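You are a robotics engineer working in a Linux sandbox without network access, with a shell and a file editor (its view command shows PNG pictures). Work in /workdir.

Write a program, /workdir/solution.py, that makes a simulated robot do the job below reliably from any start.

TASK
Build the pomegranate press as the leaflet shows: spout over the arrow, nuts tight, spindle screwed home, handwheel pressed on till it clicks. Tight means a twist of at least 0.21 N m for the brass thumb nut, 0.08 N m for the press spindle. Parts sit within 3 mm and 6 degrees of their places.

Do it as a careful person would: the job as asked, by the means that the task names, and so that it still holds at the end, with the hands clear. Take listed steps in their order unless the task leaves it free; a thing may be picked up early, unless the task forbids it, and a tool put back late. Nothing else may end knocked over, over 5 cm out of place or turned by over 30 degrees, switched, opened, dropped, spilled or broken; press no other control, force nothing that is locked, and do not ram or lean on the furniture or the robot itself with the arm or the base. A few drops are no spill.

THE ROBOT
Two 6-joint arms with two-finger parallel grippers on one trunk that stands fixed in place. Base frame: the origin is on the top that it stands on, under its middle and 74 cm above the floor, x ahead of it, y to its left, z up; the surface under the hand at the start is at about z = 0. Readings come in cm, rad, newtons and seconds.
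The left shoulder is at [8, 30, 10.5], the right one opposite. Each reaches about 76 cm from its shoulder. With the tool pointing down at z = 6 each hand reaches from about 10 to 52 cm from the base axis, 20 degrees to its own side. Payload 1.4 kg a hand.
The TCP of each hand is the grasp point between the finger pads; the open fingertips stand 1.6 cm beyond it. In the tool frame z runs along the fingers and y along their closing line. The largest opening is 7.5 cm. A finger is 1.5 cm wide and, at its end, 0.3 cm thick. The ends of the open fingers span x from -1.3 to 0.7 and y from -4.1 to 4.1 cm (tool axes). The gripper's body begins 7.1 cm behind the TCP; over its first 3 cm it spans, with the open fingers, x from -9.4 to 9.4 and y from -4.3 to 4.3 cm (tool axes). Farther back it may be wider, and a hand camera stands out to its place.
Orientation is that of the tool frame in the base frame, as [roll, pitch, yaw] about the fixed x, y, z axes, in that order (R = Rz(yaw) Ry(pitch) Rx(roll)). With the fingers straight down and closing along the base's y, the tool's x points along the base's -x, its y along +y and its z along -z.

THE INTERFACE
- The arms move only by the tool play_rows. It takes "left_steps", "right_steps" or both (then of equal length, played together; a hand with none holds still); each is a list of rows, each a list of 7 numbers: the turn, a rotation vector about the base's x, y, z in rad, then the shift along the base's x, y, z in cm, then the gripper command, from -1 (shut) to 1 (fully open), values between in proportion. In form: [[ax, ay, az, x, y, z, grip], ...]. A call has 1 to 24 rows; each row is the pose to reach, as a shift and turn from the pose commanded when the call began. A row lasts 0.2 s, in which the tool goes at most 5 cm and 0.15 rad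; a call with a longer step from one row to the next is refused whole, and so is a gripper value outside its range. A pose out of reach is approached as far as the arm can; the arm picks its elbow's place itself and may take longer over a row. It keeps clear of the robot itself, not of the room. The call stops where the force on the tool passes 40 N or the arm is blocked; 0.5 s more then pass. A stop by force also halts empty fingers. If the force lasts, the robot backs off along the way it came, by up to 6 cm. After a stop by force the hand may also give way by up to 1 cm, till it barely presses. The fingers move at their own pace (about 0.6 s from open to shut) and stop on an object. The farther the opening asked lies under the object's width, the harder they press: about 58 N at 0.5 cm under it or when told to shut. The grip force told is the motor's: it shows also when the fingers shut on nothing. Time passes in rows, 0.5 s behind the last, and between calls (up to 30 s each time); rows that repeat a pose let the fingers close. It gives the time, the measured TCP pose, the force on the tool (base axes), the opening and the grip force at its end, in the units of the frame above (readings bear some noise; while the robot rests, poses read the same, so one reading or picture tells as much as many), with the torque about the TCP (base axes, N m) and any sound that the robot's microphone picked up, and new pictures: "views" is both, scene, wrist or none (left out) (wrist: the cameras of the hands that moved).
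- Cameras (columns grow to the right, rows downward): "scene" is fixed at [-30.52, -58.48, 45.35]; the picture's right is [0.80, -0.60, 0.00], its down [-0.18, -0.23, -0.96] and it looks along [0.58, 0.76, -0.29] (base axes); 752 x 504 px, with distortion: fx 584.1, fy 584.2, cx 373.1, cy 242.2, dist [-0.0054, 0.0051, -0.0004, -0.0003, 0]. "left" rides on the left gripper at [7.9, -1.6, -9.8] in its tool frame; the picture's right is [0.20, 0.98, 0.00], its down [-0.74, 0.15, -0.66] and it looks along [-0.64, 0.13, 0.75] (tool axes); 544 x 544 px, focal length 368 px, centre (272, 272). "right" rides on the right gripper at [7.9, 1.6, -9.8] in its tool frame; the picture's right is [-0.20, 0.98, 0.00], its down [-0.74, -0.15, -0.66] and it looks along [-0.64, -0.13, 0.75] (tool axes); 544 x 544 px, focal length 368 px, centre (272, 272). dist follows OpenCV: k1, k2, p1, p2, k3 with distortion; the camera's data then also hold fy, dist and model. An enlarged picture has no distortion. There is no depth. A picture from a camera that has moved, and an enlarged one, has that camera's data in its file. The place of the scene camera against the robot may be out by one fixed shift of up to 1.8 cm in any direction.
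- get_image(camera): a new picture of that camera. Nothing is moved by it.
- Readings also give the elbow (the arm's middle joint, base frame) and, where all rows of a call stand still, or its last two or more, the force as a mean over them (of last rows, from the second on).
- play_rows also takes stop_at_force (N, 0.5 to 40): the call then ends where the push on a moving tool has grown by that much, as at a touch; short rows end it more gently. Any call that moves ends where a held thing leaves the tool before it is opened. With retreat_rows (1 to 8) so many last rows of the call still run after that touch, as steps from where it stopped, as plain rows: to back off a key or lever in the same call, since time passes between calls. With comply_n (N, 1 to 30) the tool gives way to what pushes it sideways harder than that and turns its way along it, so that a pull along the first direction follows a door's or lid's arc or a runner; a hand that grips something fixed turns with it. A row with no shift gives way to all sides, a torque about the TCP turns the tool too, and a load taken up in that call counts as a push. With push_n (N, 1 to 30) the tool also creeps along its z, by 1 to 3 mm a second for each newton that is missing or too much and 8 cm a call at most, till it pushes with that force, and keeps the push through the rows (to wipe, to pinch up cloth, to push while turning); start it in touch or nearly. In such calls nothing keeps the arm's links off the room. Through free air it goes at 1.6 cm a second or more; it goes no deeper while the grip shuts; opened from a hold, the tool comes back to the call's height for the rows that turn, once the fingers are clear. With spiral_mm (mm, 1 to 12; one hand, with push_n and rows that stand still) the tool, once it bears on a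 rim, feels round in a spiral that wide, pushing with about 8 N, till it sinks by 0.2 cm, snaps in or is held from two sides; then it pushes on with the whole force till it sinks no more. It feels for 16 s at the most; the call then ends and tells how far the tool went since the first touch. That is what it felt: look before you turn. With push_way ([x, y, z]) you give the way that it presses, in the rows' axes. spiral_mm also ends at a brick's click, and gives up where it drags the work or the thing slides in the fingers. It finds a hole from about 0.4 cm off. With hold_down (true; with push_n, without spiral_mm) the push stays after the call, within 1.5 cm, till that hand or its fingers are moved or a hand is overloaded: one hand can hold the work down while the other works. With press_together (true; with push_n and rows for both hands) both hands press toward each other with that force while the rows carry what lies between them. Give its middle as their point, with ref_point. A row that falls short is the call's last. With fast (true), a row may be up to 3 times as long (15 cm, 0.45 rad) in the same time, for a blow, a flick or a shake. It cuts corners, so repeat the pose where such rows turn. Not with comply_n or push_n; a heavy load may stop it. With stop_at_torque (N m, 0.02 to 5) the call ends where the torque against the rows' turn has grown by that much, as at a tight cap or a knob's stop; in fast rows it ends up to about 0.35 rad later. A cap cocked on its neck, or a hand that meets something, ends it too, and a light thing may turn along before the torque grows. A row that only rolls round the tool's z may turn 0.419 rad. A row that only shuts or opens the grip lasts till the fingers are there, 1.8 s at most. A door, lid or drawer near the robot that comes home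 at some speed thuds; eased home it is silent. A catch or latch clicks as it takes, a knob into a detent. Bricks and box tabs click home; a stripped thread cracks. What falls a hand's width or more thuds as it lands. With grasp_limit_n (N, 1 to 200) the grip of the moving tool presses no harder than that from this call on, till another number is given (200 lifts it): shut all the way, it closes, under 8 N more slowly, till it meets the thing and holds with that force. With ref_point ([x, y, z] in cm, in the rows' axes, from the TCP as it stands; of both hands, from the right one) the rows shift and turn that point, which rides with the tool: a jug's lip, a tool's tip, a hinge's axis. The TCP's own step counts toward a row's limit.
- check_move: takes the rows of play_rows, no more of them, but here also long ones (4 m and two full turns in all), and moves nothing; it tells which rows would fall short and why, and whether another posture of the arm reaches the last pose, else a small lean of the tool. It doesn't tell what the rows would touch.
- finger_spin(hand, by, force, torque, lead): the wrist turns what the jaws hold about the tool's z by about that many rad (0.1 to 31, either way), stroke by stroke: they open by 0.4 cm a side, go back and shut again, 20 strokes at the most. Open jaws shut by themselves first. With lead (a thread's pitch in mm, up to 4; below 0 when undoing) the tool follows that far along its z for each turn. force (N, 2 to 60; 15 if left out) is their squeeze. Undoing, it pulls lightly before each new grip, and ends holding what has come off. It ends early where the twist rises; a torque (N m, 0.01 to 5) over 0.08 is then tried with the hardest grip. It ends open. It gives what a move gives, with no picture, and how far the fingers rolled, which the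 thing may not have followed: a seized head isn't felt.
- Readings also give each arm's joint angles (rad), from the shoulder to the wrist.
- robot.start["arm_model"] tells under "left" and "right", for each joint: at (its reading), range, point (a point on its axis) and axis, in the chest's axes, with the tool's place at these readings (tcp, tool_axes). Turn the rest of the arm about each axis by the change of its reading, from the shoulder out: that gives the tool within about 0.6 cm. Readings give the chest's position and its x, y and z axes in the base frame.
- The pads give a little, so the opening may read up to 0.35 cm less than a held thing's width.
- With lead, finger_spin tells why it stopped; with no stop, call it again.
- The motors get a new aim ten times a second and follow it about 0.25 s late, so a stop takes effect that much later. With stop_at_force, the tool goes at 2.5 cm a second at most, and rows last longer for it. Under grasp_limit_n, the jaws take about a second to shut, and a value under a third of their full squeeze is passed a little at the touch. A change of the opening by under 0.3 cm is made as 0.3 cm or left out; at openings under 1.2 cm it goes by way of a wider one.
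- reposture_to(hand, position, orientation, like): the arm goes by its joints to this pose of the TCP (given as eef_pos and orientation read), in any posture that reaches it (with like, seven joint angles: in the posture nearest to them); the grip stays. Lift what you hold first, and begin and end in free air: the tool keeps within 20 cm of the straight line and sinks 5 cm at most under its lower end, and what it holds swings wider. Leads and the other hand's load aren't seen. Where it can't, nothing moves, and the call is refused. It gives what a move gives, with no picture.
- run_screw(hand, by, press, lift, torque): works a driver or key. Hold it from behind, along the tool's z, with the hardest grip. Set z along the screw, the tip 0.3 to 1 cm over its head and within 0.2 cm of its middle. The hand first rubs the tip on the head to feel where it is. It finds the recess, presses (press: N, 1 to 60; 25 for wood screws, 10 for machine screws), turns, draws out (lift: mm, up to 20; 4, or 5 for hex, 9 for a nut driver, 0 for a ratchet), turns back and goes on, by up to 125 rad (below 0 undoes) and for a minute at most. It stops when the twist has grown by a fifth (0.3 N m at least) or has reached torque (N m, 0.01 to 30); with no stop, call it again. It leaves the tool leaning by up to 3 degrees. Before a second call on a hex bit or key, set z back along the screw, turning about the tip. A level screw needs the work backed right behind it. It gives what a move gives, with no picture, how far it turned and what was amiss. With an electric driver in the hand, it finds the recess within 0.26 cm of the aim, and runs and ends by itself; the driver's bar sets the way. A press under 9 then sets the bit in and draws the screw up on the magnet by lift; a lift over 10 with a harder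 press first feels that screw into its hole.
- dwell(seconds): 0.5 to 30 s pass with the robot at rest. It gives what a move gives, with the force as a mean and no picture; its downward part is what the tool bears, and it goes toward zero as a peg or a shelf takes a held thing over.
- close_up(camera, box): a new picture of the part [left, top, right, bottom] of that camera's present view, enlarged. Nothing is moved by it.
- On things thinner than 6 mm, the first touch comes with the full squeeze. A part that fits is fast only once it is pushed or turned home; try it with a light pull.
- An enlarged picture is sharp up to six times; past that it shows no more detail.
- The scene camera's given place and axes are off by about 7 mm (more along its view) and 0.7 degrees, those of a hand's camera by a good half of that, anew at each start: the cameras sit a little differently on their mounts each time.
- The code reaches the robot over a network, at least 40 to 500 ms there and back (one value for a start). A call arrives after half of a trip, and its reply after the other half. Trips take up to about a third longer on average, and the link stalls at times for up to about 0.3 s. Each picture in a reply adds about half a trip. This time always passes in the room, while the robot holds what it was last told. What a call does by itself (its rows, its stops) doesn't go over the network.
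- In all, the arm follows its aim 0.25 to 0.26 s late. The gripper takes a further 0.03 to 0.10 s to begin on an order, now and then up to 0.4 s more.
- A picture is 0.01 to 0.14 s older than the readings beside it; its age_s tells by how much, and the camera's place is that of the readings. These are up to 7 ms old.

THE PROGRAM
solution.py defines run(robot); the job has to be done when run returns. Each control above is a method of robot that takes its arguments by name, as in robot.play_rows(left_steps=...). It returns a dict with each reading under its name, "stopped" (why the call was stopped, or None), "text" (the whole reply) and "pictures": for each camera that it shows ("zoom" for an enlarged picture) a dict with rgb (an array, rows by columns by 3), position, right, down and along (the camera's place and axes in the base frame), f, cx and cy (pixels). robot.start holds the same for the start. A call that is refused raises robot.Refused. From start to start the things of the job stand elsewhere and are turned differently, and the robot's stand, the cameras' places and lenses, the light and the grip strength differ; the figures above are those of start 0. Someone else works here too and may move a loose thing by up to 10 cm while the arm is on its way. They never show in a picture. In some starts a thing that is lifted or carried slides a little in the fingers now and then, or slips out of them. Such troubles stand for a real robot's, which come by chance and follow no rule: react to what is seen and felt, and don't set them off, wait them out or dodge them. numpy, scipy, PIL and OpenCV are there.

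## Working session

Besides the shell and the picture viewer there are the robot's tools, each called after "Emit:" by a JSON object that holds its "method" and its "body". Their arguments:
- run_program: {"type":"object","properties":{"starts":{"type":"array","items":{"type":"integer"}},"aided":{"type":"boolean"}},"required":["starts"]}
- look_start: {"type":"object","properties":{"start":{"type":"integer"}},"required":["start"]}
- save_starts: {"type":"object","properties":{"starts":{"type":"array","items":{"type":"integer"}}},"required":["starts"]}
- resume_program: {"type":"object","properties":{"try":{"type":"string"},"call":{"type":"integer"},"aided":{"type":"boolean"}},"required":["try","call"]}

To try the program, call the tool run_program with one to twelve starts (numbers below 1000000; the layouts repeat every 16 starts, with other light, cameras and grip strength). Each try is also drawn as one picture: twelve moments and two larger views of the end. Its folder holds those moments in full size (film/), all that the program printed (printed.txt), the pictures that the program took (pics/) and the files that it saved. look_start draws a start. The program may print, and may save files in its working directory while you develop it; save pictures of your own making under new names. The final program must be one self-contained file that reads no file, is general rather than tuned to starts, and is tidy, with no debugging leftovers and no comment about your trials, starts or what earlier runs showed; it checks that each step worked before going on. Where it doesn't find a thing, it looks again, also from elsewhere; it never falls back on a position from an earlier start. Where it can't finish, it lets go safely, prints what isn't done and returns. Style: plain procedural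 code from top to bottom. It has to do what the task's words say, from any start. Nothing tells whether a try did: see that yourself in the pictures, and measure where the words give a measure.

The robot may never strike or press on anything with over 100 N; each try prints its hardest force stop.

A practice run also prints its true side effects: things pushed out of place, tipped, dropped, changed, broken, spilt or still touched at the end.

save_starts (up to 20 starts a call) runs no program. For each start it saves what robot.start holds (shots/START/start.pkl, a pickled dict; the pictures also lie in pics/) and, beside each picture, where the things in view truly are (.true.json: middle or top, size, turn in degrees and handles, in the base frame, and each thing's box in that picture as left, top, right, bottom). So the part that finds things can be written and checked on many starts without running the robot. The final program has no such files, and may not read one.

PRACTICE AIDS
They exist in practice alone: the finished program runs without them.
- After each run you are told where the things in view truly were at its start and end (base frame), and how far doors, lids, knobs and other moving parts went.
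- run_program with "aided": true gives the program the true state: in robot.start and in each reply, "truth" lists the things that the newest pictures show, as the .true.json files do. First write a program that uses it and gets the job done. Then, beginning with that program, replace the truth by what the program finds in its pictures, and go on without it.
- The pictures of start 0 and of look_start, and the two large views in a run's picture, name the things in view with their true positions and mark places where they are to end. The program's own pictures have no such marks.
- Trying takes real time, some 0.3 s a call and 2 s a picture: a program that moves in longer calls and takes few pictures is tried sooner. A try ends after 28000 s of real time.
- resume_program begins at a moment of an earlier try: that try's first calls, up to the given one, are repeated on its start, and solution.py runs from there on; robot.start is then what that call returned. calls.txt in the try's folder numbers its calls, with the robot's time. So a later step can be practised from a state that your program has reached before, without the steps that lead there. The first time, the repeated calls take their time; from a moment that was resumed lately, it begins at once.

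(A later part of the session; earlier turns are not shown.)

```bash
cd /workdir; cat src/1_geometry* src/2_parts* src/3_state*
```

```text
"""Builds the pomegranate press, step by step as its leaflet shows.

Every part is a small solid model whose edges are fitted to the pictures of the
hand cameras.  One Kalman filter holds the poses of the parts together with the
errors of the arms and of the camera mounts, so that each picture also corrects
the hand.  Lengths are in cm, angles in rad; poses are 4 x 4 matrices.
"""
import functools

import cv2
import numpy as np
from numpy.linalg import inv, norm
from scipy.sparse.csgraph import dijkstra
from scipy.spatial import ConvexHull
from scipy.spatial.transform import Rotation

DEG = np.pi / 180


# ---------------------------------------------------------------- poses

def turn(axis, angle):
    """A turn about x, y or z (0, 1, 2); the angle may be an array."""
    i, j = (axis + 1) % 3, (axis + 2) % 3
    pose = np.zeros(np.shape(angle) + (4, 4)) + np.eye(4)
    pose[..., i, i] = pose[..., j, j] = np.cos(angle)
    pose[..., j, i], pose[..., i, j] = np.sin(angle), -np.sin(angle)
    return pose


def shift(x=0.0, y=0.0, z=0.0):
    """A shift; its parts may be arrays."""
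    pose = np.zeros(np.shape(x + y + z) + (4, 4)) + np.eye(4)
    pose[..., 0, 3], pose[..., 1, 3], pose[..., 2, 3] = x, y, z
    return pose


def twist(six):
    """The pose of a rotation vector followed by a shift."""
    pose = shift(*six[3:])
    pose[:3, :3] = Rotation.from_rotvec(six[:3]).as_matrix()
    return pose


def untwist(pose):
    return np.concatenate([Rotation.from_matrix(pose[..., :3, :3]).as_rotvec(), pose[..., :3, 3]], -1)


def adjoint(pose):
    """Carries small twists from the pose's own frame into its parent's."""
    axes = pose[:3, :3]
    return np.block([[axes, np.zeros((3, 3))], [np.cross(pose[:3, 3], axes.T).T, axes]])


def carry(pose, points):
    return points @ np.swapaxes(pose[..., :3, :3], -1, -2) + pose[..., None, :3, 3]


def unit(vectors):
    return vectors / (norm(vectors, axis=-1, keepdims=True) + 1e-12)


def tilt_of(pose):
    return np.arccos(np.clip(pose[..., 2, 2], -1, 1))


# ---------------------------------------------------------------- the arms

SIDES = {"left": 1.0, "right": -1.0}
JOINT_LOW = np.array([-2.583, -1.536, 0.035, -1.536, 0.035, -2.059])
JOINT_HIGH = np.array([3.019, 2.059, 3.054, 1.536, 3.107, 2.059])
UPPER_ARM, FOREARM, WRIST, HAND = 26.4, (24.5, 0, 6.0), 7.4, (4.4, 0, 16.63)
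DOWN = turn(1, np.pi)
MOUNT = {"left": twist([-0.5995, -0.4878, 1.3024, 7.86, -1.625, -9.795]),
         "right": twist([-0.5147, -0.6324, 1.6887, 7.86, 1.625, -9.795])}


def links(side, joints):
    """Frames of the shoulder, the elbow, the forearm's end, the wrist and the tool."""
    sign, q = SIDES[side], np.moveaxis(joints, -1, 0)
    shoulder = shift(6, 30 * sign, 10.5) @ turn(2, -sign * q[0]) @ shift(2) @ turn(1, q[1])
    elbow = shoulder @ shift(z=UPPER_ARM) @ turn(1, q[2] - np.pi / 2)
    forearm = elbow @ shift(*FOREARM) @ turn(1, q[3] - np.pi / 2)
    wrist = forearm @ shift(z=-WRIST) @ turn(0, sign * (q[4] - np.pi / 2))
    return shoulder, elbow, forearm, wrist, wrist @ turn(2, sign * q[5]) @ DOWN @ shift(*HAND)


def forward(side, joints):
    return links(side, joints)[-1]


def inverse(side, tool):
    """Joint angles for tool poses; nan where they are out of reach."""
    sign = SIDES[side]
    x, y, z = np.moveaxis(tool[..., :3, 3] - tool[..., :3, :3] @ HAND - [6, 30 * sign, 10.5], -1, 0)
    swing = np.arctan2(y, x)
    axes = turn(2, -swing) @ tool @ DOWN
    pitch = np.arctan2(axes[..., 0, 2], axes[..., 2, 2])
    out, up = np.hypot(x, y) - 2 + WRIST * np.sin(pitch), z + WRIST * np.cos(pitch)
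    a, b, c = UPPER_ARM, norm(FOREARM), np.hypot(out, up)
    c = np.where((c < a + b - 0.15) & (c > 9) & (np.hypot(x, y) > 5), c, np.nan)
    shoulder = np.arctan2(out, up) - np.arccos((a * a + c * c - b * b) / (2 * a * c))
    elbow = np.pi - np.arccos((a * a + b * b - c * c) / (2 * a * b)) + np.arctan2(FOREARM[2], FOREARM[0])
    return np.stack([-sign * swing, shoulder, elbow, pitch + np.pi - shoulder - elbow,
                     np.pi / 2 - sign * np.arcsin(np.clip(axes[..., 1, 2], -1, 1)),
                     sign * np.arctan2(axes[..., 1, 0], axes[..., 1, 1])], -1)


def joint_room(joints):
    """How far the joints are from their nearest limit; below zero if out of reach."""
    room = np.minimum(joints - JOINT_LOW, JOINT_HIGH - joints) - [0.6, 0, 0, 0, 0.3, 0]
    return np.nan_to_num(room.min(-1), nan=-1.0)


def tool_jacobian(side, joints):
    """The tool's twist, in its own frame, for each joint."""
    return untwist(inv(forward(side, joints)) @ forward(side, joints + 1e-5 * np.eye(6))).T / 1e-5


# ---------------------------------------------------------------- the gripper's shape

# Cuts through a finger in the tool frame: z, back x, front x, thickness.
FINGER = np.array([[1.56, -0.5, 0.58, 0.27], [0.0, -1.78, 0.67, 0.47], [-1.36, -2.9, 0.74, 0.66],
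                   [-3.27, -4.5, 0.79, 1.4], [-5.0, -7.3, 0.82, 2.2], [-5.7, -8.6, 0.82, 2.6],
                   [-7.1, -8.6, 0.82, 2.6]])


@functools.lru_cache(maxsize=None)
def hand_balls(side, opening):
    """Balls (x, y, z, radius) that fill the gripper and its camera."""
    balls = []
    for z in (1.42, 1.05, 0.65, 0.2, -0.3, -0.85, -1.6, -2.5, -3.5, -4.6, -6.1):
        back, front, thick = (np.interp(-z, -FINGER[:, 0], FINGER[:, k]) for k in (1, 2, 3))
        radius, count = thick / 2, int((front - back - thick) / (0.25 + thick * 0.6)) + 2
        balls += [(x, sign * (opening / 2 + radius), z, radius) for sign in (1, -1)
                  for x in np.linspace(back + radius, front - radius, count)]
    balls += [(x, y, -8.3, 1.8) for x in (-7.8, -5.5, -3.1, -0.8) for y in (-2.8, 0, 2.8)]
    balls += [(-4.4, 0, z, 3.7) for z in (-11.5, -14.0, -16.6)]
    balls += [(x, -0.2 * x * SIDES[side], z, r) for x, z, r in ((2.5, -12, 1.4), (5.5, -11.3, 1.4), (8.6, -10.6, 2.1))]
    return np.array(balls)


@functools.lru_cache(maxsize=None)
def hand_hulls(opening):
    """The gripper as convex pieces, each given by its planes."""
    pieces = [[(x, sign * (opening / 2 + y), z) for z, back, front, thick in FINGER[cuts]
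               for x in (back, front) for y in (0, thick)]
              for sign in (1, -1) for cuts in ([0, 1, 2], [2, 3], [3, 4, 6])]
    pieces.append([(x, y, z) for x in (-9.4, 0.2) for y in (-4.7, 4.7) for z in (-5.8, -24)])
    return [np.unique(ConvexHull(piece).equations.round(5), axis=0) for piece in pieces]


def hidden_by_hand(opening, eye, points):
    """Which points the gripper hides from the eye; all in the tool frame."""
    hidden = np.zeros(len(points), bool)
    for planes in hand_hulls(round(opening, 1)):
        rate = (points - eye) @ planes[:, :3].T + 1e-9
        meet = (0.1 - planes[:, :3] @ eye - planes[:, 3]) / rate
        hidden |= np.where(rate < 0, meet, 0).max(1).clip(0) < np.where(rate > 0, meet, 1).min(1).clip(max=1)
    return hidden


def finger_edges():
    """The outline of the wide open fingers as the hand's camera sees it: points and directions."""
    corners = np.array([[0.53, 0, 1.53], [0.59, 0.26, 1.57], [0.74, 0.66, -1.36], [0.8, 1.75, -4.1],
                        [-0.49, 0, 1.51], [-1.75, 0, 0.04], [-3.1, 0.06, -1.62]]) + [0, 3.75, 0]
    rows = [np.r_[(corners[a] + t * (corners[b] - corners[a])) * mirror, (corners[b] - corners[a]) * mirror]
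            for a, b, count in ((0, 1, 2), (1, 2, 10), (2, 3, 14), (0, 4, 3), (4, 5, 8), (5, 6, 6))
            for t in (np.arange(count) + 0.5) / count for mirror in ([1, 1, 1], [1, -1, 1])]
    return np.c_[rows, np.ones(len(rows))]


# ---------------------------------------------------------------- solids

def slab(half_x, half_y, corner, low, high, hole=0.0, at=np.eye(4), edges="tbs", solid=True, bevel=0.04):
    """An upright prism with round corners and perhaps a round hole.

    edges names what shows in a picture: t top, b bottom, s sides, T and B the
    hole's top and bottom, c the top as the rim of a cut-out.
    """
    return dict(half=(half_x, half_y), corner=corner, low=low, high=high, hole=hole, at=at, edges=edges,
                solid=solid, bevel=bevel, middle=(at @ [0, 0, (low + high) / 2, 1])[:3],
                radius=norm([np.hypot(half_x - corner, half_y - corner) + corner, (high - low) / 2]))


def disc(radius, low, high, **more):
    return slab(radius, radius, radius, low, high, **more)


def slab_distance(piece, points):
    """Signed distance of points, given in the slab's frame."""
    x, y, z = points[..., 0], points[..., 1], points[..., 2]
    u, v = np.abs(x) - piece["half"][0] + piece["corner"], np.abs(y) - piece["half"][1] + piece["corner"]
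    flat = np.hypot(u.clip(0), v.clip(0)) + np.maximum(u, v).clip(max=0) - piece["corner"]
    if piece["hole"]:
        flat = np.maximum(flat, piece["hole"] - np.hypot(x, y))
    flat, tall = flat + piece["bevel"], np.maximum(piece["low"] - z, z - piece["high"]) + piece["bevel"]
    return np.hypot(flat.clip(0), tall.clip(0)) + np.maximum(flat, tall).clip(max=0) - piece["bevel"]


@functools.lru_cache(maxsize=None)
def outline(half_x, half_y, corner, step):
    """Points round a rectangle with round corners, with their outward normals."""
    points, normals = [], []
    for k, signs in enumerate(((1, 1), (-1, 1), (-1, -1), (1, -1))):
        centre = np.multiply(signs, (half_x - corner, half_y - corner))
        count = max(int(corner * np.pi / 2 / step + 0.7), 3 * (corner >= min(half_x, half_y)))
        for angle in (k + (np.arange(count) + 0.5) / max(count, 1)) * np.pi / 2:
            normals.append(np.array([np.cos(angle), np.sin(angle)]))
            points.append(centre + corner * normals[-1])
        normal = np.array([np.cos((k + 1) * np.pi / 2), np.sin((k + 1) * np.pi / 2)])
        length = 2 * ((half_x, half_y)[k % 2] - corner)
        count = int(length / step + 0.7)
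        for way in (np.arange(count) + 0.5) / max(count, 1) * length:
            normals.append(normal)
            points.append(centre + corner * normal + way * np.array([-normal[1], normal[0]]))
    return np.pad(np.reshape(points, (-1, 2)), ((0, 0), (0, 1))), np.pad(np.reshape(normals, (-1, 2)), ((0, 0), (0, 1)))


def slab_edges(piece, eye, step):
    """Edge samples that face the eye: point, direction and weight (outlines count more than creases)."""
    rows, corner, up = [np.zeros((0, 7))], piece["corner"], np.array([0.0, 0, 1])
    for letter in piece["edges"].replace("s", ""):
        size = (piece["hole"],) * 3 if letter in "TB" else (*piece["half"], corner)
        points, wall = outline(*size, step)
        face = -up if letter in "bB" else up
        points = points + up * piece["low" if letter in "bB" else "high"]
        wall = wall if letter in "tb" else -wall
        along, view = np.cross(wall, face), unit(eye - points)
        least, most = np.sort([(view * wall).sum(1), view @ face], axis=0)
        out = unit(np.cross(along, view))
        out *= np.sign((out * (wall + face)).sum(1))[:, None]
        out[least > 0] = unit(wall + face)[least > 0]
        crease = 0.35 * (least > 0.08) if letter in "tb" else 0.7
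        weight = np.where(least > 0, crease * (piece["bevel"] < 0.3), most > 0)
        rows.append(np.c_[points + piece["bevel"] * (out - wall - face), along, weight][weight > 0])
    if "s" in piece["edges"]:
        count = max(1, int((piece["high"] - piece["low"]) / step + 0.3))
        heights = np.interp(np.arange(count) + 0.5, (0, count), (piece["low"], piece["high"]))
        for signs in np.array([(1, 1), (-1, 1), (-1, -1), (1, -1)]):
            centre = signs * np.subtract(piece["half"], corner)
            view = eye[:2] - centre
            angles = np.arctan2(view[1], view[0]) + np.array([1, -1]) * np.arccos(min(1, corner / norm(view)))
            lines = [(out, 1.0) for out in np.c_[np.cos(angles), np.sin(angles)]
                     if min(out * signs) >= 0 and norm(view) > corner]
            if corner < min(0.2, *piece["half"]) and min(view * signs) > 0.15 * norm(view):
                lines.append((unit(signs), 0.35))
            rows += [np.c_[np.tile(centre + corner * out, (count, 1)), heights, np.tile([0, 0, 1, weight], (count, 1))]
                     for out, weight in lines]
    return np.vstack(rows)


def hidden_by(solids, eye, points, grow):
    """Which points the slabs, grown a little, hide from the eye; all in the model's frame."""
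    hidden = np.zeros(len(points), bool)
    for piece in solids:
        if piece["solid"] and len(points):
            frame = inv(piece["at"])
            start = carry(frame, eye[None])[0]
            rays, pad = carry(frame, points) - start + 1e-9, max(grow, 0)
            box = np.array([[-piece["half"][0], -piece["half"][1], piece["low"]], [*piece["half"], piece["high"]]])
            meet = (box[:, None] + [[[-pad]], [[pad]]] - start) / rays
            first = meet.min(0).max(1).clip(0)
            last = np.minimum(meet.max(0).min(1), 1 - (3 * pad + 0.02) / norm(rays, axis=1))
            near = np.flatnonzero((first < last) & ~hidden)
            ways = first[near, None] + (last - first)[near, None] * np.linspace(0.02, 0.98, 16)
            hidden[near] = slab_distance(piece, start + ways[..., None] * rays[near, None]).min(1) < grow
    return hidden


def model_edges(solids, eye, step):
    """The edge samples of a model that the eye sees; all in the model's frame."""
    step, rows = 1.25 ** round(np.log(step) / np.log(1.25)), []
    for piece in solids:
        edges = slab_edges(piece, carry(inv(piece["at"]), eye[None])[0], step)
        rows.append(np.c_[carry(piece["at"], edges[:, :3]), edges[:, 3:6] @ piece["at"][:3, :3].T, edges[:, 6]])
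    edges = np.vstack(rows)
    return edges[~hidden_by(solids, eye, edges[:, :3], -0.03)]


def model_balls(solids):
    """Balls (x, y, z, radius) that line a model's surface."""
    balls = []
    for piece in solids:
        if piece["solid"]:
            radius = min(*piece["half"], (piece["high"] - piece["low"]) / 2, 0.6)
            points, normals = outline(*piece["half"], piece["corner"], 1.2)
            low, high = piece["low"] + radius, piece["high"] - radius
            for z in np.linspace(low, high, int((high - low) / 1.2 + 1.7)):
                balls.append(np.c_[carry(piece["at"], points - radius * normals + [0, 0, z]), np.full(len(points), radius)])
    return np.vstack(balls)


# ---------------------------------------------------------------- the parts

ROUND = 24      # a round part looks the same after any turn; it is planned in this many steps
# Ranges of log(red / green), log(green / blue) and log(green) against the gripper's grey.
RED, BLACK = [(0.45, 1.5), (-0.3, 0.2), (-1.0, 0.7)], [(-0.17, 0.15), (-0.2, 0.15), (-1.1, 0.35)]
STEEL, BRASS = [(-0.35, 0.17), (-0.2, 0.15), (-0.1, 1.8)], [(0.0, 0.6), (0.75, 1.7), (-0.4, 1.8)]
WHITE, BRIGHT_STEEL = [(-0.15, 0.25), (-0.15, 0.35), (0.3, 3)], [(-0.35, 0.22), (-0.2, 0.25), (-0.1, 1.8)]
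OAK, PINE = [(0.1, 0.65), (0.18, 0.72), (-0.6, 0.9)], [(-0.02, 0.28), (0.1, 0.45), (0.15, 1.6)]


def kind_of(solids, colour, folds=1, two_ended=False, rests=(), perch=0.03, share=0.5, painted=None):
    """A model with the turns about z that leave it alike (folds), the ways in which it can lie besides
    standing, how high it may perch on other things, the share of its edges that a picture has to show, and
    how many of its solids have the colour."""
    balls = model_balls(solids) if colour else np.zeros((1, 4))
    middle = (balls[:, :3].min(0) + balls[:, :3].max(0)) / 2
    alike = turn(2, np.arange(folds) * 2 * np.pi / folds)
    if two_ended:
        alike = np.vstack([alike, alike @ shift(z=2 * middle[2]) @ DOWN])
    return dict(solids=solids, colour=colour, folds=folds, alike=alike, rests=[np.eye(4), *rests], perch=perch,
                share=share, balls=balls, skin=model_balls(solids[:painted])[:, :3] if colour else None,
                middle=middle, radius=(norm(balls[:, :3] - middle, axis=1) + balls[:, 3]).max())


def lying(height, tilt, along):
    """The pose of a part that is tipped over by tilt, with the point along its axis at this height."""
    return shift(z=height) @ turn(0, tilt * DEG) @ shift(z=-along)


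def cut_out(half_x, half_y, corner, top, at):
    return slab(half_x, half_y, corner, top - 0.5, top, at=at, edges="c", solid=False, bevel=0)


def moved_by(solids, pose):
    return [dict(piece, at=pose @ piece["at"], middle=carry(pose, piece["middle"][None])[0]) for piece in solids]


POSTS = [shift(-9.2), shift(9.2)]
SLOTS = [turn(2, k * np.pi / 4) @ shift(y=4.4) for k in range(8)]
RACK_PLACES = [shift(x, y, 0.5) for x in (-6.75, -2.25, 2.25, 6.75) for y in (-2.4, 2.4)]
BLOCK_PLACES = [shift(0.6, y, 2.5) for y in (-2, 2)]
KINDS = {
    "base": kind_of([slab(11, 7.5, 2, 2.8, 4, bevel=0.15), slab(10.6, 7.1, 1.8, 0, 3, edges="")] + [piece for at in POSTS for piece in (
        disc(1.1, 3.9, 5.2, at=at, edges=""), disc(0.75, 5.2, 16, at=at, edges="ts"),
        disc(0.4, 16, 19.6, at=at, edges="ts", bevel=0.1))]
                    + [slab(0.6, 0.3, 0.05, 4, 4.8, at=at @ shift(y=3.05), edges="") for at in SLOTS[1::2]], RED, 2, painted=1),
    "pan": kind_of([disc(7, 0, 2.15, hole=6.72, edges="tbsT"), disc(6.9, 0, 0.3, edges=""),
                    disc(0.55, 7, 9.4, at=shift(z=0.85) @ turn(0, np.pi / 2), edges="ts")]
                   + [slab(0.4, 0.35, 0.05, 0, 1.4, at=at @ shift(y=1.9), edges="") for at in SLOTS[1::2]], STEEL),
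    "floor": kind_of([disc(5.7, 0, 1.65, hole=3.35, edges=""), disc(3.5, 0, 0.4, edges=""),
                      disc(5.7, 0, 1.75, hole=3.35, edges="tbsT", bevel=0.08, solid=False)]
                     + [cut_out(1.48, 0.43, 0.02, 1.65, at) for at in SLOTS], BLACK, 8),
    "stave": kind_of([slab(1.45, 0.385, 0.06, 0, 7.5, bevel=0.06)], OAK, 2, True, [lying(0.39, 90, 3.75)], perch=0.1),
    "hoop": kind_of([disc(5.56, 0, 1.8, hole=5.25, bevel=0.08), disc(5.5, 1.45, 1.8, hole=4.07, edges="T")], STEEL, ROUND),
    "plunger": kind_of([disc(3.85, 0, 1.3, bevel=0.1), disc(1.1, 1.3, 8.27, edges="ts")], PINE, ROUND,
                       rests=[lying(2.6, 111.5, 3.8)]),
    "bar": kind_of([slab(10.9, 1.7, 1.56, 0, 1.57, bevel=0.1), cut_out(0.65, 0.65, 0.65, 1.57, shift())]
                   + [cut_out(0.49, 0.49, 0.49, 1.57, at) for at in POSTS], RED, 2),
    "washer": kind_of([disc(1.2, 0, 0.25, hole=0.43, edges="tbT")], STEEL, ROUND, True),
    "nut": kind_of([disc(1.38, 0.64, 2, hole=0.4, edges="tbsT"), disc(0.96, 0, 0.66, hole=0.4, edges="bsB")], BRASS, ROUND,
                   rests=[lying(1.38, 90, 1.2), lying(0, 180, 2)], perch=0.1),
    "spindle": kind_of([disc(0.54, 0, 4.4, edges="bs", bevel=0.12), disc(1.38, 4.4, 6), disc(0.5, 6, 7, edges="ts", bevel=0.08)],
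                       BRIGHT_STEEL, ROUND, rests=[lying(1.2, 80, 3.7)], perch=0.1, share=0.45),
    "wheel": kind_of([disc(3.56, 0, 0.86, hole=2.63, edges="tbTB", bevel=0.42), disc(2.8, 0.2, 0.7, edges=""),
                      disc(1.2, 0, 2.36, edges="ts", bevel=0.3)], BLACK, ROUND),
    "rack": kind_of([slab(9.5, 4, 1.05, 0, 1.9)], PINE, 2),
    "block": kind_of([slab(8.5, 4, 0.6, 0, 1.72), cut_out(0.68, 0.68, 0.68, 1.72, shift(5.75))]
                     + [slab(2, 0.3, 0.05, -0.8, 0, at=at, edges="") for at in BLOCK_PLACES], PINE),
    # What stands round the kit: its leaflet on a stand, and the wall with the other kit's housing and leaflet.
    "leaflet": kind_of([slab(21.2, 16, 0.05, -0.3, 0, at=turn(0, 61.5 * DEG) @ shift(y=16), edges="t")]
                       + [slab(21, 2, 0.1, 0, 1.8 * y - 4, at=shift(y=y), edges="") for y in (5, 9, 13, 17)], WHITE, painted=1),
    "housing": kind_of([slab(7.3, 8.2, 1.2, 0, 9.7)], WHITE, 2),
    "wall": kind_of([slab(110, 3, 0.1, 0, 70, at=shift(y=3), edges=""),
                     slab(25, 16, 0.1, -3, 0, at=shift(78, -20.5) @ turn(0, 61.5 * DEG) @ shift(y=16), edges="")], None),
}
for holder, part, places, colour in (("rack", "stave", RACK_PLACES, OAK), ("block", "washer", BLOCK_PLACES, PINE)):
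    KINDS["full " + holder] = kind_of(KINDS[holder]["solids"] + [piece for place in places for piece in moved_by(
        KINDS[part]["solids"], place)], colour, KINDS[holder]["folds"])


def pinches(places, width, pitches, depths, free=35):
    """Ways to grip a part: rows of tool pose in the part's frame, width between the pads, and cost.

    At each place the pads close along y.  The tool is pitched about that line, at little cost up to free
    degrees, and the place lies depth beyond the TCP.
    """
    return [(place @ turn(1, -pitch * DEG) @ DOWN @ shift(0.35 - 0.3 * depth, 0, -depth), width,
             0.25 * (pitch / free) ** 2 + 1.2 * (depth - depths[0]) + cost)
            for place, cost in places for pitch in pitches for depth in depths]


def round_the_wall(radius, height, angles):
    return [(turn(2, angle * DEG) @ shift(0, radius, height) @ turn(2, flip), 0) for angle in angles for flip in (0, np.pi)]


SLIGHT, STEEP, ALL_ROUND = range(-30, 31, 10), range(-40, 71, 10), range(-150, 151, 10)
GRASPS = {
    "pan": pinches(round_the_wall(6.86, 1.5, range(0, 360, 15)), 0.35, range(-45, 46, 15), (0.6, 0.9), 20),
    "floor": pinches(round_the_wall(4.5, 1.25, (0, 22.5)), 2.45, range(-40, 41, 10), (1.0, 1.25), 20),
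    "stave": pinches([(shift(z=6.8), 0)], 0.77, STEEP, (0.5, 0.8, 1.1), 25)
             + pinches([(shift(z=6.5) @ turn(2, np.pi / 2), 1.5)], 2.9, ALL_ROUND, (0.8, 1.3), 70),
    "hoop": pinches(round_the_wall(4.78, 1.55, (0,)), 1.6, range(-40, 41, 10), (0.3, 0.6), 20),
    "plunger": pinches([(shift(z=z), 0) for z in (7.2, 6.2, 5.2)], 2.2, range(-110, 111, 10), (0.3, 0.8)),
    "bar": pinches([(shift(x, 0, 0.95), (x / 2.5) ** 2) for x in range(-6, 7)], 3.4, range(-60, 61, 10), (0.65, 0.9), 50),
    "washer": pinches([(shift(z=0.125), 0)], 2.4, STEEP, (1.0, 1.2, 1.35)),
    "nut": pinches([(shift(z=1.35), 0)], 2.76, ALL_ROUND, (0.6, 0.9), 50)
           + pinches([(shift(z=1.05), 1)], 2.76, [*range(-170, -109, 10), *range(110, 181, 10)], (1.0, 1.2), 90)
           + pinches([(shift(z=1) @ turn(0, sign * np.pi / 2), 3) for sign in (1, -1)], 2.0, (0,), (0.7, 1.1)),
    "spindle": pinches([(shift(z=5.2), 0)], 2.8, ALL_ROUND, (0.5, 0.9, 1.2), 50)
               + pinches([(shift(z=z), 4 - z / 2) for z in (3.4, 2.2, 1.0)], 1.2, ALL_ROUND, (1.1, 1.35), 50),
    "wheel": pinches([(shift(z=1.75), 0)], 2.4, STEEP, (0.85, 1.05, 1.25)),
}


def fitting(entry, rise, lift=3.0, drop=0.0, guided=False):
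    """How a part goes in: from this high over its place it meets others, the hand comes from rise above and has
    lifted it by lift, and it is let go drop above its place.  A guided part goes on a pin or into a bore.

    searches are the radii in which to feel for the way in, one after the other; 0 stands for the robot's own search.
    within is how far from its place a picture may show it.
    """
    return dict(entry=entry, rise=rise, lift=lift, drop=drop, within=0.45 if guided else 0.28,
                searches=(0, 0, 0) if guided else (0.25, 0.35, 0.5))


FITTINGS = {"pan": fitting(0.7, 5), "floor": fitting(1.8, 5), "stave": fitting(1.35, 9, 9), "hoop": fitting(1.5, 3.5),
            "plunger": fitting(6.5, 8.5, 5), "bar": fitting(3.6, 4.8), "washer": fitting(1.9, 3.2, drop=0.7, guided=True),
            "nut": fitting(0.95, 2.5, guided=True), "spindle": fitting(1.87, 3.2, guided=True),
            "wheel": fitting(0.8, 2.5, guided=True)}
# A thread's pitch, the way from its start to its seat, and the twist (N m) that it is tightened with.
THREADS = {"nut": dict(pitch=0.125, way=0.7, twist=0.38), "spindle": dict(pitch=0.175, way=1.0, twist=0.2)}


# ---------------------------------------------------------------- what is known

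WORLD = {}      # the robot, the filter's covariance and a few settings
ARMS = {}       # readings, commands and calibration of each arm
THINGS = []     # what has been found, each with its pose
WOBBLE = np.repeat([0.25 * DEG, 0.13], 3)       # the part of the hand's error that changes with posture


class Trouble(Exception):
    """A step has not worked."""


def add_states(spread):
    """Gives the filter further unknowns; returns where they begin."""
    count = len(WORLD["cov"])
    WORLD["cov"] = np.pad(WORLD["cov"], (0, len(spread)))
    WORLD["cov"][count:, count:] = np.diag(np.square(spread))
    return count


def begin(robot):
    WORLD.update(robot=robot, cov=np.zeros((0, 0)), random=np.random.default_rng(0), keep_out=[], decoys=[], heard="")
    THINGS.clear()
    for side in SIDES:
        # Unknowns of an arm: joint offsets, wobble of the hand, place of the camera.
        first = add_states(np.r_[np.array([1.2, 1.2, 1.2, 2.5, 2.5, 3.0]) * DEG, WOBBLE, [0.4 * DEG] * 3, 0.3, 0.3, 0.5])
        read = read_pose(robot.start, side)
        ARMS[side] = dict(first=first, offsets=np.zeros(6), wobble=np.zeros(6), mount=MOUNT[side], load=None,
                          joints=inverse(side, read), seen_at=inverse(side, read), command=read, grip=7.5, opening=7.5,
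                          lead=np.tile([0, 0.33 * DEG], (6, 1)), lead_cov=np.tile(np.diag([0.3 * DEG, 0.2 * DEG]) ** 2, (6, 1, 1)),
                          way=np.zeros(6), astray=False,
                          origin=robot.start["pictures"][side]["position"] - (read @ MOUNT[side])[:3, 3])


def read_pose(reply, side):
    pose = shift(*reply[side + "_eef_pos"])
    pose[:3, :3] = Rotation.from_euler("xyz", reply[side + "_orientation"]).as_matrix()
    return pose


def tool_at(side, joints=None):
    """Where the tool truly is at these joint readings (the present ones if none are given)."""
    arm = ARMS[side]
    return forward(side, (arm["joints"] if joints is None else joints) + arm["offsets"]) @ twist(arm["wobble"])


def joints_for(side, tool):
    """The joint readings at which the tool truly has this pose."""
    return inverse(side, tool @ inv(twist(ARMS[side]["wobble"]))) - ARMS[side]["offsets"]


def pose_of(thing):
    """A held thing's pose is kept in the tool frame, any other in the base frame."""
    return tool_at(thing["hand"]) @ thing["pose"] if thing["hand"] else thing["pose"]


def middle_of(kind, pose):
    return carry(pose, KINDS[kind]["middle"][None])[0]


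def spread_of(pose, tilt, spin, flat, tall):
    """Covariance of a pose in its own frame, from spreads along the axes of its parent frame."""
    axes = np.kron(np.eye(2), pose[:3, :3])
    return axes.T @ np.diag(np.square([tilt * DEG, tilt * DEG, spin * DEG, flat, flat, tall])) @ axes


def set_pose(thing, pose, cov, hand=None):
    """Starts a thing's pose afresh."""
    own = slice(thing["first"], thing["first"] + 6)
    WORLD["cov"][own] = WORLD["cov"][:, own] = 0
    thing.update(pose=pose, hand=hand, lost=False)
    loosen(thing, cov)


def loosen(thing, cov):
    """Makes a thing's pose less certain; the spin of a round thing is no unknown."""
    own, free = slice(thing["first"], thing["first"] + 6), np.ones(6)
    free[2] = KINDS[thing["kind"]]["folds"] != ROUND
    WORLD["cov"][own, own] += cov * np.outer(free, free)


def add_thing(kind, pose, cov):
    THINGS.append(dict(kind=kind, first=add_states(np.zeros(6)), placed=False, fixed=False, misses=0))
    set_pose(THINGS[-1], pose, cov)
    return THINGS[-1]


def tie(thing, pose, rates, hand=None):
    """Gives a thing a pose whose error follows the filter's other unknowns at these rates."""
    own, shared = slice(thing["first"], thing["first"] + 6), rates @ WORLD["cov"]
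    shared[:, own] = shared @ rates.T
    WORLD["cov"][own], WORLD["cov"][:, own] = shared, shared.T
    thing.update(pose=pose, hand=hand)


def attach(anchor, kind, offset, spreads):
    """Adds a thing that lies at this offset from another, give or take the spreads."""
    thing = add_thing(kind, np.eye(4), np.zeros((6, 6)))
    tie(thing, anchor["pose"] @ offset, adjoint(inv(offset)) @ own_rates(anchor["first"]))
    loosen(thing, spread_of(thing["pose"], *spreads))
    return thing


def own_rates(first):
    return np.eye(len(WORLD["cov"]))[first:first + 6]


def things_of(kind):
    return [thing for thing in THINGS if thing["kind"] == kind and not thing["lost"]]


def obstacles(ignore=()):
    """The solids and poses of the robot's body and of all known things that stand about."""
    return [(ROBOT_BODY, np.eye(4))] + [(KINDS[thing["kind"]]["solids"], thing["pose"]) for thing in THINGS
                                        if not (thing["hand"] or thing["lost"] or any(thing is other for other in ignore))]
```

```bash
cd /workdir; cat src/4_vision*
```

```text
# ---------------------------------------------------------------- edges in pictures

def project(shot, points):
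    """Pixels of points that are given in the camera's frame."""
    return points[..., :2] * (shot["f"] / points[..., 2:].clip(1)) + shot["centre"]


def edge_geometry(shot, view, edges):
    """Pixels and normals of edge samples, and how the pixels move with a twist of the model."""
    points = carry(view, edges[:, :3])
    depth = points[:, 2:].clip(1)
    rates = (view[:2, :3] - (points[:, :2] / depth)[:, :, None] * view[2, :3]) * (shot["f"] / depth)[:, :, None]
    normals = unit(np.einsum("nij,nj->ni", rates, edges[:, 3:6]))[:, ::-1] * [1, -1]
    return project(shot, points), normals, np.concatenate([np.cross(edges[:, None, :3], rates), rates], 2)


def edge_maps(shot, blur):
    """For twelve directions, how surely an edge runs near each pixel; a low middle value where nothing is seen."""
    maps = shot["maps"]
    if not maps:
        level = cv2.blur(shot["image"][..., :1], (7, 7))[..., None] + 25
        across, down = (cv2.Sobel(shot["image"], -1, *order, scale=0.125) / level for order in ((1, 0), (0, 1)))
        xx, yy, xy = (across * across).sum(2), (down * down).sum(2), (across * down).sum(2)
        power = np.array([(xx - yy) * float(np.cos(angle)) + xy * float(2 * np.sin(angle)) - (xx + yy) / 2
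                          for angle in np.arange(12) * np.pi / 6]).clip(0)
        maps["raw"] = power / (power + 0.025 ** 2) * shot["open"]
    if blur not in maps:
        kernel = cv2.getStructuringElement(cv2.MORPH_ELLIPSE, (blur | 1, blur | 1))
        maps[blur] = np.array([np.where(shot["open"], cv2.GaussianBlur(cv2.dilate(one, kernel), (0, 0), blur / 2), 0.3)
                               for one in maps["raw"]])
    return maps[blur]


def edge_score(shot, pixels, normals, weights, blur):
    """How well each set of pixels lies on edges with these normals."""
    maps = edge_maps(shot, blur)
    bins = np.rint(np.arctan2(normals[:, 1], normals[:, 0]) * 12 / np.pi).astype(np.int32) % 12
    pixels = (pixels + 0.5).astype(np.int32).clip(0, len(maps[0]) - 1)
    return maps.ravel()[(bins * len(maps[0]) + pixels[..., 1]) * len(maps[0]) + pixels[..., 0]] @ (weights / weights.sum())


def nearest_edges(shot, pixels, normals, reach):
    """How far along each normal the nearest clear edge lies, and its contrast."""
    ways = np.arange(-reach - 1, reach + 1.01, 0.5)
    line = pixels[:, None] + ways[:, None] * normals[:, None]
    colours = sum(cv2.remap(shot["image"], (line + aside * normals[:, None, ::-1] * [1, -1]).astype(np.float32), None,
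                            cv2.INTER_LINEAR, borderMode=cv2.BORDER_REPLICATE) for aside in (-1.5, 0, 1.5)) / 3
    slope = norm(colours[:, 2:] - colours[:, :-2], axis=2) / (colours[..., 0].mean(1, keepdims=True) + 25)
    before, middle, after = slope[:, :-2], slope[:, 1:-1], slope[:, 2:]
    peaks = middle * ((middle >= before) & (middle > after))
    best = np.arange(len(pixels)), np.argmax(np.sqrt(peaks) * np.exp(-0.5 * np.square(ways[2:-2] / (0.6 * reach))), 1)
    bend = np.minimum(before[best] - 2 * middle[best] + after[best], -1e-6)
    return ways[2:-2][best[1]] + 0.25 * ((before[best] - after[best]) / bend).clip(-1, 1), peaks[best]


def search_pose(shot, view, edges, root):
    """Tries many twists of a model (root times unit normal numbers) and narrows down on the best one."""
    edges = edges[np.linspace(0, len(edges) - 1, min(len(edges), 160)).astype(int)]
    pixels, normals, motion = edge_geometry(shot, view, edges)
    _, sizes, ways = np.linalg.svd((motion @ root).reshape(-1, 6) / np.sqrt(len(edges)), full_matrices=False)
    if sizes[0] < 1.0:
        return np.zeros(6)
    sizes, ways, random = sizes[sizes > 0.25], ways[sizes > 0.25], WORLD["random"]
    motion = (motion @ root @ ways.T).reshape(-1, len(sizes)).astype(np.float32)
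    tries = random.normal(0, 1.2, (int(np.clip(100 * sizes[0] * sizes[:3].mean(), 500, 5000)), len(sizes)))
    for blur in [blur for blur in (8, 8, 4, 4, 2, 2, 1, 1) if blur <= max(2, 1.5 * sizes[0])]:
        moved = pixels.astype(np.float32) + (tries.astype(np.float32) @ motion.T).reshape(len(tries), -1, 2)
        scores = edge_score(shot, moved, normals, edges[:, 6], blur) - 0.005 * np.square(tries).sum(1)
        best = tries[np.argsort(-scores)[:max(12, len(tries) // 40)]]
        tries = np.vstack([best, best.repeat(20, 0) + random.normal(0, np.minimum(0.6 * blur / sizes, 0.7), (20 * len(best), len(sizes)))])
    return tries[0] @ ways


def match(shot, view, cov, edges_from):
    """Fits a model's edges to a picture.

    view carries the model into the camera's frame and cov is the covariance of
    that pose.  Gives the twist found, the edges' information on it, the share
    of the edges that were there, and their number; None if too little is in view.
    """
    edges = edges_from(view)
    if edges[:, 6].sum() < 10:
        return None
    values, vectors = np.linalg.eigh(cov)
    root = vectors * np.sqrt(values.clip(0))
    guess = search_pose(shot, view, edges, root)
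    for stage, reach in enumerate((3.5, 3, 2, 2, 2)):
        moved = view @ twist(root @ guess)
        edges = edges_from(moved) if stage == 0 and guess.any() else edges
        if edges[:, 6].sum() < 10:
            return None
        pixels, normals, motion = edge_geometry(shot, moved, edges)
        offsets, contrast = nearest_edges(shot, pixels, normals, reach)
        rates = np.einsum("ni,nij->nj", normals, motion)
        weights = edges[:, 6] * np.square((contrast / 0.06).clip(0, 1) / (1 + np.square(offsets / (0.35 * reach)))) / 0.6 ** 2
        information = rates.T * weights @ rates
        pull = rates.T @ (weights * offsets) + information @ root @ guess
        guess = np.linalg.solve(np.eye(6) + root.T @ information @ root, root.T @ pull)
    there = (contrast / 0.035).clip(0, 1) ** 2 * (np.abs(offsets) < 1.0)
    return dict(twist=root @ guess, information=information, pull=pull, surprise=norm(guess), pixels=pixels,
                share=there @ edges[:, 6] / edges[:, 6].sum(), count=edges[:, 6].sum(), there=there)


# ---------------------------------------------------------------- the filter

def camera_of(shot):
    return tool_at(shot["side"], shot["joints"]) @ ARMS[shot["side"]]["mount"]


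def fade_wobble(side, kept):
    """Keeps only a share of what is known of a hand's wobble."""
    arm, own = ARMS[side], slice(ARMS[side]["first"] + 6, ARMS[side]["first"] + 12)
    arm["wobble"] = arm["wobble"] * kept
    WORLD["cov"][own] *= kept
    WORLD["cov"][:, own] *= kept
    WORLD["cov"][own, own] += np.diag((1 - kept ** 2) * WOBBLE ** 2)


def take_shot(side):
    """Takes a picture with a hand's camera.  The hand's wobble fades with the way gone since the last one."""
    arm, picture = ARMS[side], WORLD["robot"].get_image(camera=side)["pictures"][side]
    place = shift(*(picture["position"] - arm["origin"]))
    place[:3, :3] = Rotation.from_matrix(np.transpose([picture[key] for key in ("right", "down", "along")])).as_matrix()
    joints = inverse(side, place @ inv(MOUNT[side]))
    arm["joints"] = joints if joint_room(joints) > -0.5 else arm["joints"]
    fade_wobble(side, np.exp(-(norm(arm["joints"] - arm["seen_at"]) / 0.8) ** 1.5 - 0.04))
    arm["seen_at"] = arm["joints"]
    colours = cv2.GaussianBlur(picture["rgb"].astype(np.float32), (0, 0), 0.7)
    shot = dict(side=side, joints=arm["joints"], opening=arm["opening"], f=picture["f"], maps={}, colours=colours,
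                centre=np.array([picture["cx"], picture["cy"]]) - 0.5, open=np.ones(colours.shape[:2], bool),
                image=cv2.transform(colours, np.array([[1 / 3, 1 / 3, 1 / 3], [2, -2, 0], [0, 1.5, -1.5]])))
    if arm["opening"] > 7.4 and not arm["load"] and arm.setdefault("finger_fits", 0) < 6:
        fit_fingers(shot)
    grid = np.stack(np.meshgrid(*[np.arange(1.5, len(colours), 4)] * 2), -1).reshape(-1, 2)
    rays = carry(arm["mount"], np.c_[(grid - shot["centre"]) / shot["f"], np.ones(len(grid))] * 30)
    covered = hidden_by_hand(arm["opening"], arm["mount"][:3, 3], rays).reshape(len(colours) // 4, -1).repeat(4, 0).repeat(4, 1)
    shot.update(open=np.pad(~covered[2:-2, 2:-2], 2), maps={}, grey=np.log(np.median(colours[covered], 0) + 5))
    for thing in THINGS:
        if not thing["hand"] and not thing["fixed"] and thing["kind"] != "base":
            loosen(thing, spread_of(thing["pose"], 0, 0.1, 0.01, 0))
    return shot


def hand_rates(side, joints):
    """The tool's twist in its own frame for each of the filter's unknowns."""
    arm, rates = ARMS[side], np.zeros((6, len(WORLD["cov"])))
    rates[:, arm["first"]:arm["first"] + 12] = np.c_[tool_jacobian(side, joints + arm["offsets"]), np.eye(6)]
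    return rates


def view_rates(shot, thing):
    """A thing's twist against the camera for each of the filter's unknowns."""
    side, pose = shot["side"], pose_of(thing)
    rates = own_rates(thing["first"]) - adjoint(inv(pose) @ camera_of(shot)) @ own_rates(ARMS[side]["first"] + 12)
    rates -= adjoint(inv(pose) @ tool_at(side, shot["joints"])) @ hand_rates(side, shot["joints"])
    if thing["hand"]:
        rates += adjoint(inv(thing["pose"])) @ hand_rates(thing["hand"], ARMS[thing["hand"]]["joints"])
    return rates


def update(rates, information, pull, blur=0.015):
    """Takes a measurement of a twist into the filter; blur (cm) stands for what the models miss."""
    damping = inv(np.eye(6) + information @ np.diag(np.repeat([blur / 10, blur], 3) ** 2))
    information, pull, cov = damping @ information, damping @ pull, WORLD["cov"]
    gain = cov @ rates.T @ inv(np.eye(6) + information @ rates @ cov @ rates.T)
    change, cov = gain @ pull, cov - gain @ information @ rates @ cov
    WORLD["cov"] = (cov + cov.T) / 2
    for arm in ARMS.values():
        offsets, wobble, mount = change[arm["first"]:arm["first"] + 18].reshape(3, 6)
        arm.update(offsets=arm["offsets"] + offsets, wobble=arm["wobble"] + wobble, mount=arm["mount"] @ twist(mount))
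    for thing in THINGS:
        thing["pose"] = thing["pose"] @ twist(change[thing["first"]:thing["first"] + 6])


def fit_fingers(shot):
    """Finds the camera's place on the hand from the outline of the open fingers."""
    arm, edges = ARMS[shot["side"]], finger_edges()
    rates = -adjoint(arm["mount"]) @ own_rates(arm["first"] + 12)
    fit = match(shot, inv(arm["mount"]), rates @ WORLD["cov"] @ rates.T, lambda view: edges)
    note("fingers", shot["side"], fit["share"], fit["surprise"])  #DBG
    if fit["share"] > 0.7:
        update(rates, fit["information"], fit["pull"])
        arm["finger_fits"] += 1


def seen_by(shot, points, skip=None):
    """Which points (camera frame) lie in the picture with no finger and no known thing before them."""
    camera, pixels = camera_of(shot), project(shot, points)
    seen = (pixels > 4).all(1) & (pixels < len(shot["image"]) - 5).all(1) & (points[:, 2] > 3)
    mount = ARMS[shot["side"]]["mount"]
    seen[seen] = ~hidden_by_hand(shot["opening"], mount[:3, 3], carry(mount, points[seen]))
    for other in THINGS:
        if other is not skip and not other["lost"] and seen.any():
            frame, kind = inv(pose_of(other)) @ camera, KINDS[other["kind"]]
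            middle = carry(inv(frame), kind["middle"][None])[0]
            if kind["radius"] > 20 or norm(np.cross(unit(points[seen]), middle), axis=1).min() < kind["radius"] + 0.2:
                seen[seen] = ~hidden_by(kind["solids"], frame[:3, 3], carry(frame, points[seen]), 0.08)
    return seen


def edges_in_view(shot, kind, view, skip=None):
    middle = carry(view, KINDS[kind]["middle"][None])[0]
    if np.abs(middle[:2]).max() > 0.75 * middle[2] + 1.3 * KINDS[kind]["radius"]:
        return np.zeros((0, 7))
    step = min(5.5 * norm(middle) / shot["f"], KINDS[kind]["radius"] / 7)
    edges = model_edges(KINDS[kind]["solids"], inv(view)[:3, 3], step)
    return edges[seen_by(shot, carry(view, edges[:, :3]), skip)]


def tints(shot, points):
    """The colours at points (camera frame), judged against the grey of the gripper."""
    columns, rows = np.moveaxis(np.rint(project(shot, points)).astype(int).clip(0, len(shot["colours"]) - 1), -1, 0)
    red, green, blue = np.moveaxis(np.log(shot["colours"][rows, columns] + 5) - shot["grey"], -1, 0)
    return np.stack([red - green, green - blue, green], -1), shot["open"][rows, columns]


def has_colour(kind, colours):
    low, high = np.transpose(KINDS[kind]["colour"])
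    return ((colours > low) & (colours < high)).all(-1)


def colour_fits(shot, kind, view, skip=None):
    """Whether a model's pixels have its colour."""
    points = carry(view, KINDS[kind]["skin"])
    points = points[seen_by(shot, points - 0.7 * unit(points), skip)]
    WORLD["colour"] = np.median(tints(shot, points)[0], 0) if len(points) else None  #DBG
    return len(points) > 0 and has_colour(kind, np.median(tints(shot, points)[0], 0))


def fit_thing(shot, thing, extra=0):
    """Fits one thing and, if it is there, takes it into the filter.  None if it is out of view.

    extra is a covariance by which it may have moved unseen.
    """
    rates, view = view_rates(shot, thing), inv(camera_of(shot)) @ pose_of(thing)
    free = np.array([1, 1, KINDS[thing["kind"]]["folds"] != ROUND, 1, 1, 1])
    cov = rates @ WORLD["cov"] @ rates.T + extra * np.outer(free, free)
    fit = match(shot, view, cov, lambda view: edges_in_view(shot, thing["kind"], view, thing))
    if fit is None:
        return None
    there = fit["share"] > KINDS[thing["kind"]]["share"] + 3 / fit["count"] and fit["surprise"] < 5.5
    if there and np.trace(cov[3:, 3:]) > 0.5:
        there = colour_fits(shot, thing["kind"], view @ twist(fit["twist"]), thing)
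    shot.setdefault("fits", []).append((thing["kind"], there, fit))  #DBG
    if there:
        loosen(thing, extra * np.ones((6, 6)))
        update(rates, fit["information"], fit["pull"])
    if there or fit["count"] > 30:
        thing["misses"] = 0 if there else thing.get("misses", 0) + 1
    return there


def observe(side, focus=None, extra=0):
    """Takes a picture and fits all that it shows, the surest things first.

    The shot tells whether the thing in focus, which may have moved by extra, was there.
    """
    shot = take_shot(side)
    others = [thing for thing in THINGS if thing is not focus and not thing["lost"] and not thing["fixed"]
              and thing["hand"] in (None, side)]
    for thing in sorted(others, key=lambda thing: (thing["kind"] != "base", -KINDS[thing["kind"]]["radius"])):
        fit_thing(shot, thing)
    shot["there"] = focus and fit_thing(shot, focus, extra)
    show(shot)  #DBG
    return shot


# ---------------------------------------------------------------- finding things

def candidates(shot, kind, rest, around, within):
    """Poses in which a kind of thing, resting in this way, would explain edges of the picture; the best first."""
    camera, model, found = inv(camera_of(shot)), KINDS[kind], [np.zeros((0, 5))]
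    folds = model["folds"] if abs(rest[2, 2]) > 0.99 else 1
    cells = np.stack(np.meshgrid(np.arange(-10, 75, 9.0), np.arange(-65, 110, 9.0), 0.0), -1).reshape(-1, 3)
    local = carry(camera, cells + [0, 0, model["middle"][2] / 2])
    cells = cells[(np.abs(local[:, :2]).max(1) < 0.74 * local[:, 2] + 4) & (local[:, 1] < 0.45 * local[:, 2] + 4)
                  & (norm(local, axis=1) < 62) & (norm(cells[:, :2] - around[:2], axis=1) < within + 6)]
    from_above = model_edges(model["solids"], inv(rest) @ [0.01, 0.02, 60, 1] @ np.eye(4, 3), model["radius"] / 6)
    for cell in cells:
        pixel = norm(carry(camera, cell[None])) / shot["f"]
        blur = 8 if model["radius"] / pixel > 45 else 4
        ways = np.arange(-4.5, 4.5, 0.85 * blur * pixel)
        moves = np.stack(np.meshgrid(ways, ways, 0.0), -1).reshape(-1, 3)
        steps = (moves @ camera[:3, :3].T).astype(np.float32)
        turns = 1 if folds == ROUND or kind == "pan" else int(2 * np.pi / folds * model["radius"] / pixel / (1.5 * blur)) + 1
        yaws, scores = np.arange(turns) * 2 * np.pi / folds / turns, []
        for view in camera @ shift(*cell) @ turn(2, yaws) @ rest:
            edges = model_edges(model["solids"], inv(view)[:3, 3], model["radius"] / 6) if turns == 1 else from_above
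            points, normals = carry(view, edges[:, :3]).astype(np.float32), edge_geometry(shot, view, edges)[1]
            scores.append(edge_score(shot, project(shot, points + steps[:, None]), normals, edges[:, 6], blur))
        found.append(np.c_[cell + moves, np.max(scores, 0), yaws[np.argmax(scores, 0)]][np.max(scores, 0) > 0.4])
    found, poses, skin = np.vstack(found), [], model["skin"][::len(model["skin"]) // 30 + 1]
    colours, seen = tints(shot, carry(camera @ shift(*found[:, :3].T) @ turn(2, found[:, 4]) @ rest, skin))
    found[:, 3] += 0.4 * ((has_colour(kind, colours) & seen).sum(1) / (seen.sum(1) + 1)).clip(max=0.6)
    while len(found) and len(poses) < 40:
        x, y, _, _, yaw = found[np.argmax(found[:, 3])]
        poses.append(shift(x, y) @ turn(2, yaw) @ rest)
        found = found[norm(found[:, :2] - [x, y], axis=1) > 1.3]
    return poses


def could_lie(kind, pose):
    """Whether a thing in this pose would rest on something, and not inside the robot or a known thing."""
    balls = KINDS[kind]["balls"]
    centres = carry(pose, balls[:, :3])[:, None]
    gaps = np.min([gaps_to(solids, at, centres, np.zeros(1)) for solids, at in obstacles()], 0)
    return (gaps - balls[:, 3] < -0.35).mean() < 0.12 and (np.minimum(gaps, centres[:, 0, 2]) - balls[:, 3]).min() < 0.45


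def turned_round(shot, kind, pose):
    """Other turns in which a part would look much the same; for the pan, the one in which its spout shows."""
    if kind != "pan":
        angles = np.array([-15, 0, 15] if kind == "floor" else [180]) * DEG
        return shift(*pose[:3, 3]) @ turn(2, angles) @ shift(*-pose[:3, 3]) @ pose
    poses, scores = pose @ turn(2, np.arange(0, 360, 2) * DEG), []
    for view in inv(camera_of(shot)) @ poses:
        edges = model_edges(KINDS[kind]["solids"], inv(view)[:3, 3], 0.3)
        edges = edges[norm(edges[:, :2], axis=1) > 7.2]
        colours = tints(shot, carry(view, np.array([[0, -7.8, 1], [0, -8.4, 1], [0, -9, 1]])))[0]
        scores.append(len(edges) > 10 and edge_score(shot, *edge_geometry(shot, view, edges)[:2], edges[:, 6], 2)
                      + 0.2 * has_colour(kind, colours).mean())
    note("spout", max(scores), np.sort(scores)[-10])  #DBG
    return [poses[np.argmax(scores)]] if max(scores) > 0.72 else []


def try_pose(shot, thing, pose):
    """Fits a thing near a guessed pose.  Gives the merit of the fit, the pose found and the fit."""
    kind, model = thing["kind"], KINDS[thing["kind"]]
    set_pose(thing, pose, spread_of(pose, 1.5 if abs(pose[2, 2]) < 0.99 else 0, 30, 5, model["perch"]))
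    thing["lost"] = True
    rates, view = view_rates(shot, thing), inv(camera_of(shot)) @ pose
    cov = rates @ WORLD["cov"] @ rates.T
    drift = np.vstack([np.cross(np.eye(3), model["middle"]), np.eye(3)])
    sight = np.cross(unit(inv(view)[:3, 3] - model["middle"]), drift).T
    pinned = np.vstack([sight / 0.4, np.r_[pose[2, :3], 0, 0, 0] * model["radius"] / 0.6])
    cov = cov - cov @ pinned.T @ inv(np.eye(4) + pinned @ cov @ pinned.T) @ pinned @ cov
    fit = match(shot, view, cov, lambda view: edges_in_view(shot, kind, view))
    if not fit or not colour_fits(shot, kind, view @ twist(fit["twist"])) or not could_lie(kind, pose @ twist(fit["twist"])):
        return 0, pose, fit
    whole = model_edges(model["solids"], inv(view)[:3, 3], min(5.5 * norm(view[:3, 3]) / shot["f"], model["radius"] / 7))
    merit = fit["share"] - 0.4 * max(0, 0.8 - fit["count"] / whole[:, 6].sum()) - 2 / fit["count"] - 0.003 * fit["surprise"] ** 2
    CANDS.append((len(LOG), kind, pose @ twist(fit["twist"]), merit, fit["share"], fit["count"], WORLD["colour"]))  #DBG
    return merit, pose, fit


def detect(shot, thing, rests, around=np.zeros(2), within=200):
    """Looks for a lost thing in a picture; tells whether it is found."""
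    kind, camera, tried = thing["kind"], inv(camera_of(shot)), [(0, None, None)]
    for rest in rests:
        poses = [pose for pose in candidates(shot, kind, rest, around, within) if colour_fits(shot, kind, camera @ pose)
                 and not any(name == kind and norm(place - middle_of(kind, pose)) < 2.5 for name, place in WORLD["decoys"])]
        tried += [try_pose(shot, thing, pose) for pose in poses[:4]]
    merit, pose, fit = max(tried, key=lambda one: one[0])
    if merit > 0.4 and KINDS[kind]["folds"] in (1, 8):
        tried = [try_pose(shot, thing, other) for other in turned_round(shot, kind, pose @ twist(fit["twist"]))]
        merit, pose, fit = max(tried + [(merit * (kind != "pan"), pose, fit)], key=lambda one: one[0])
    note("detect", kind, merit, pose is not None and pose[:3, 3]) if merit > 0.5 else None  #DBG
    if merit < KINDS[kind]["share"] + 0.13:
        return False
    set_pose(thing, pose, spread_of(pose, 1.5 if abs(pose[2, 2]) < 0.99 else 0, 30, 5, KINDS[kind]["perch"]))
    update(view_rates(shot, thing), fit["information"], fit["pull"])
    shot.setdefault("fits", []).append((kind, True, fit))  #DBG
    show(shot)  #DBG
    return True
```

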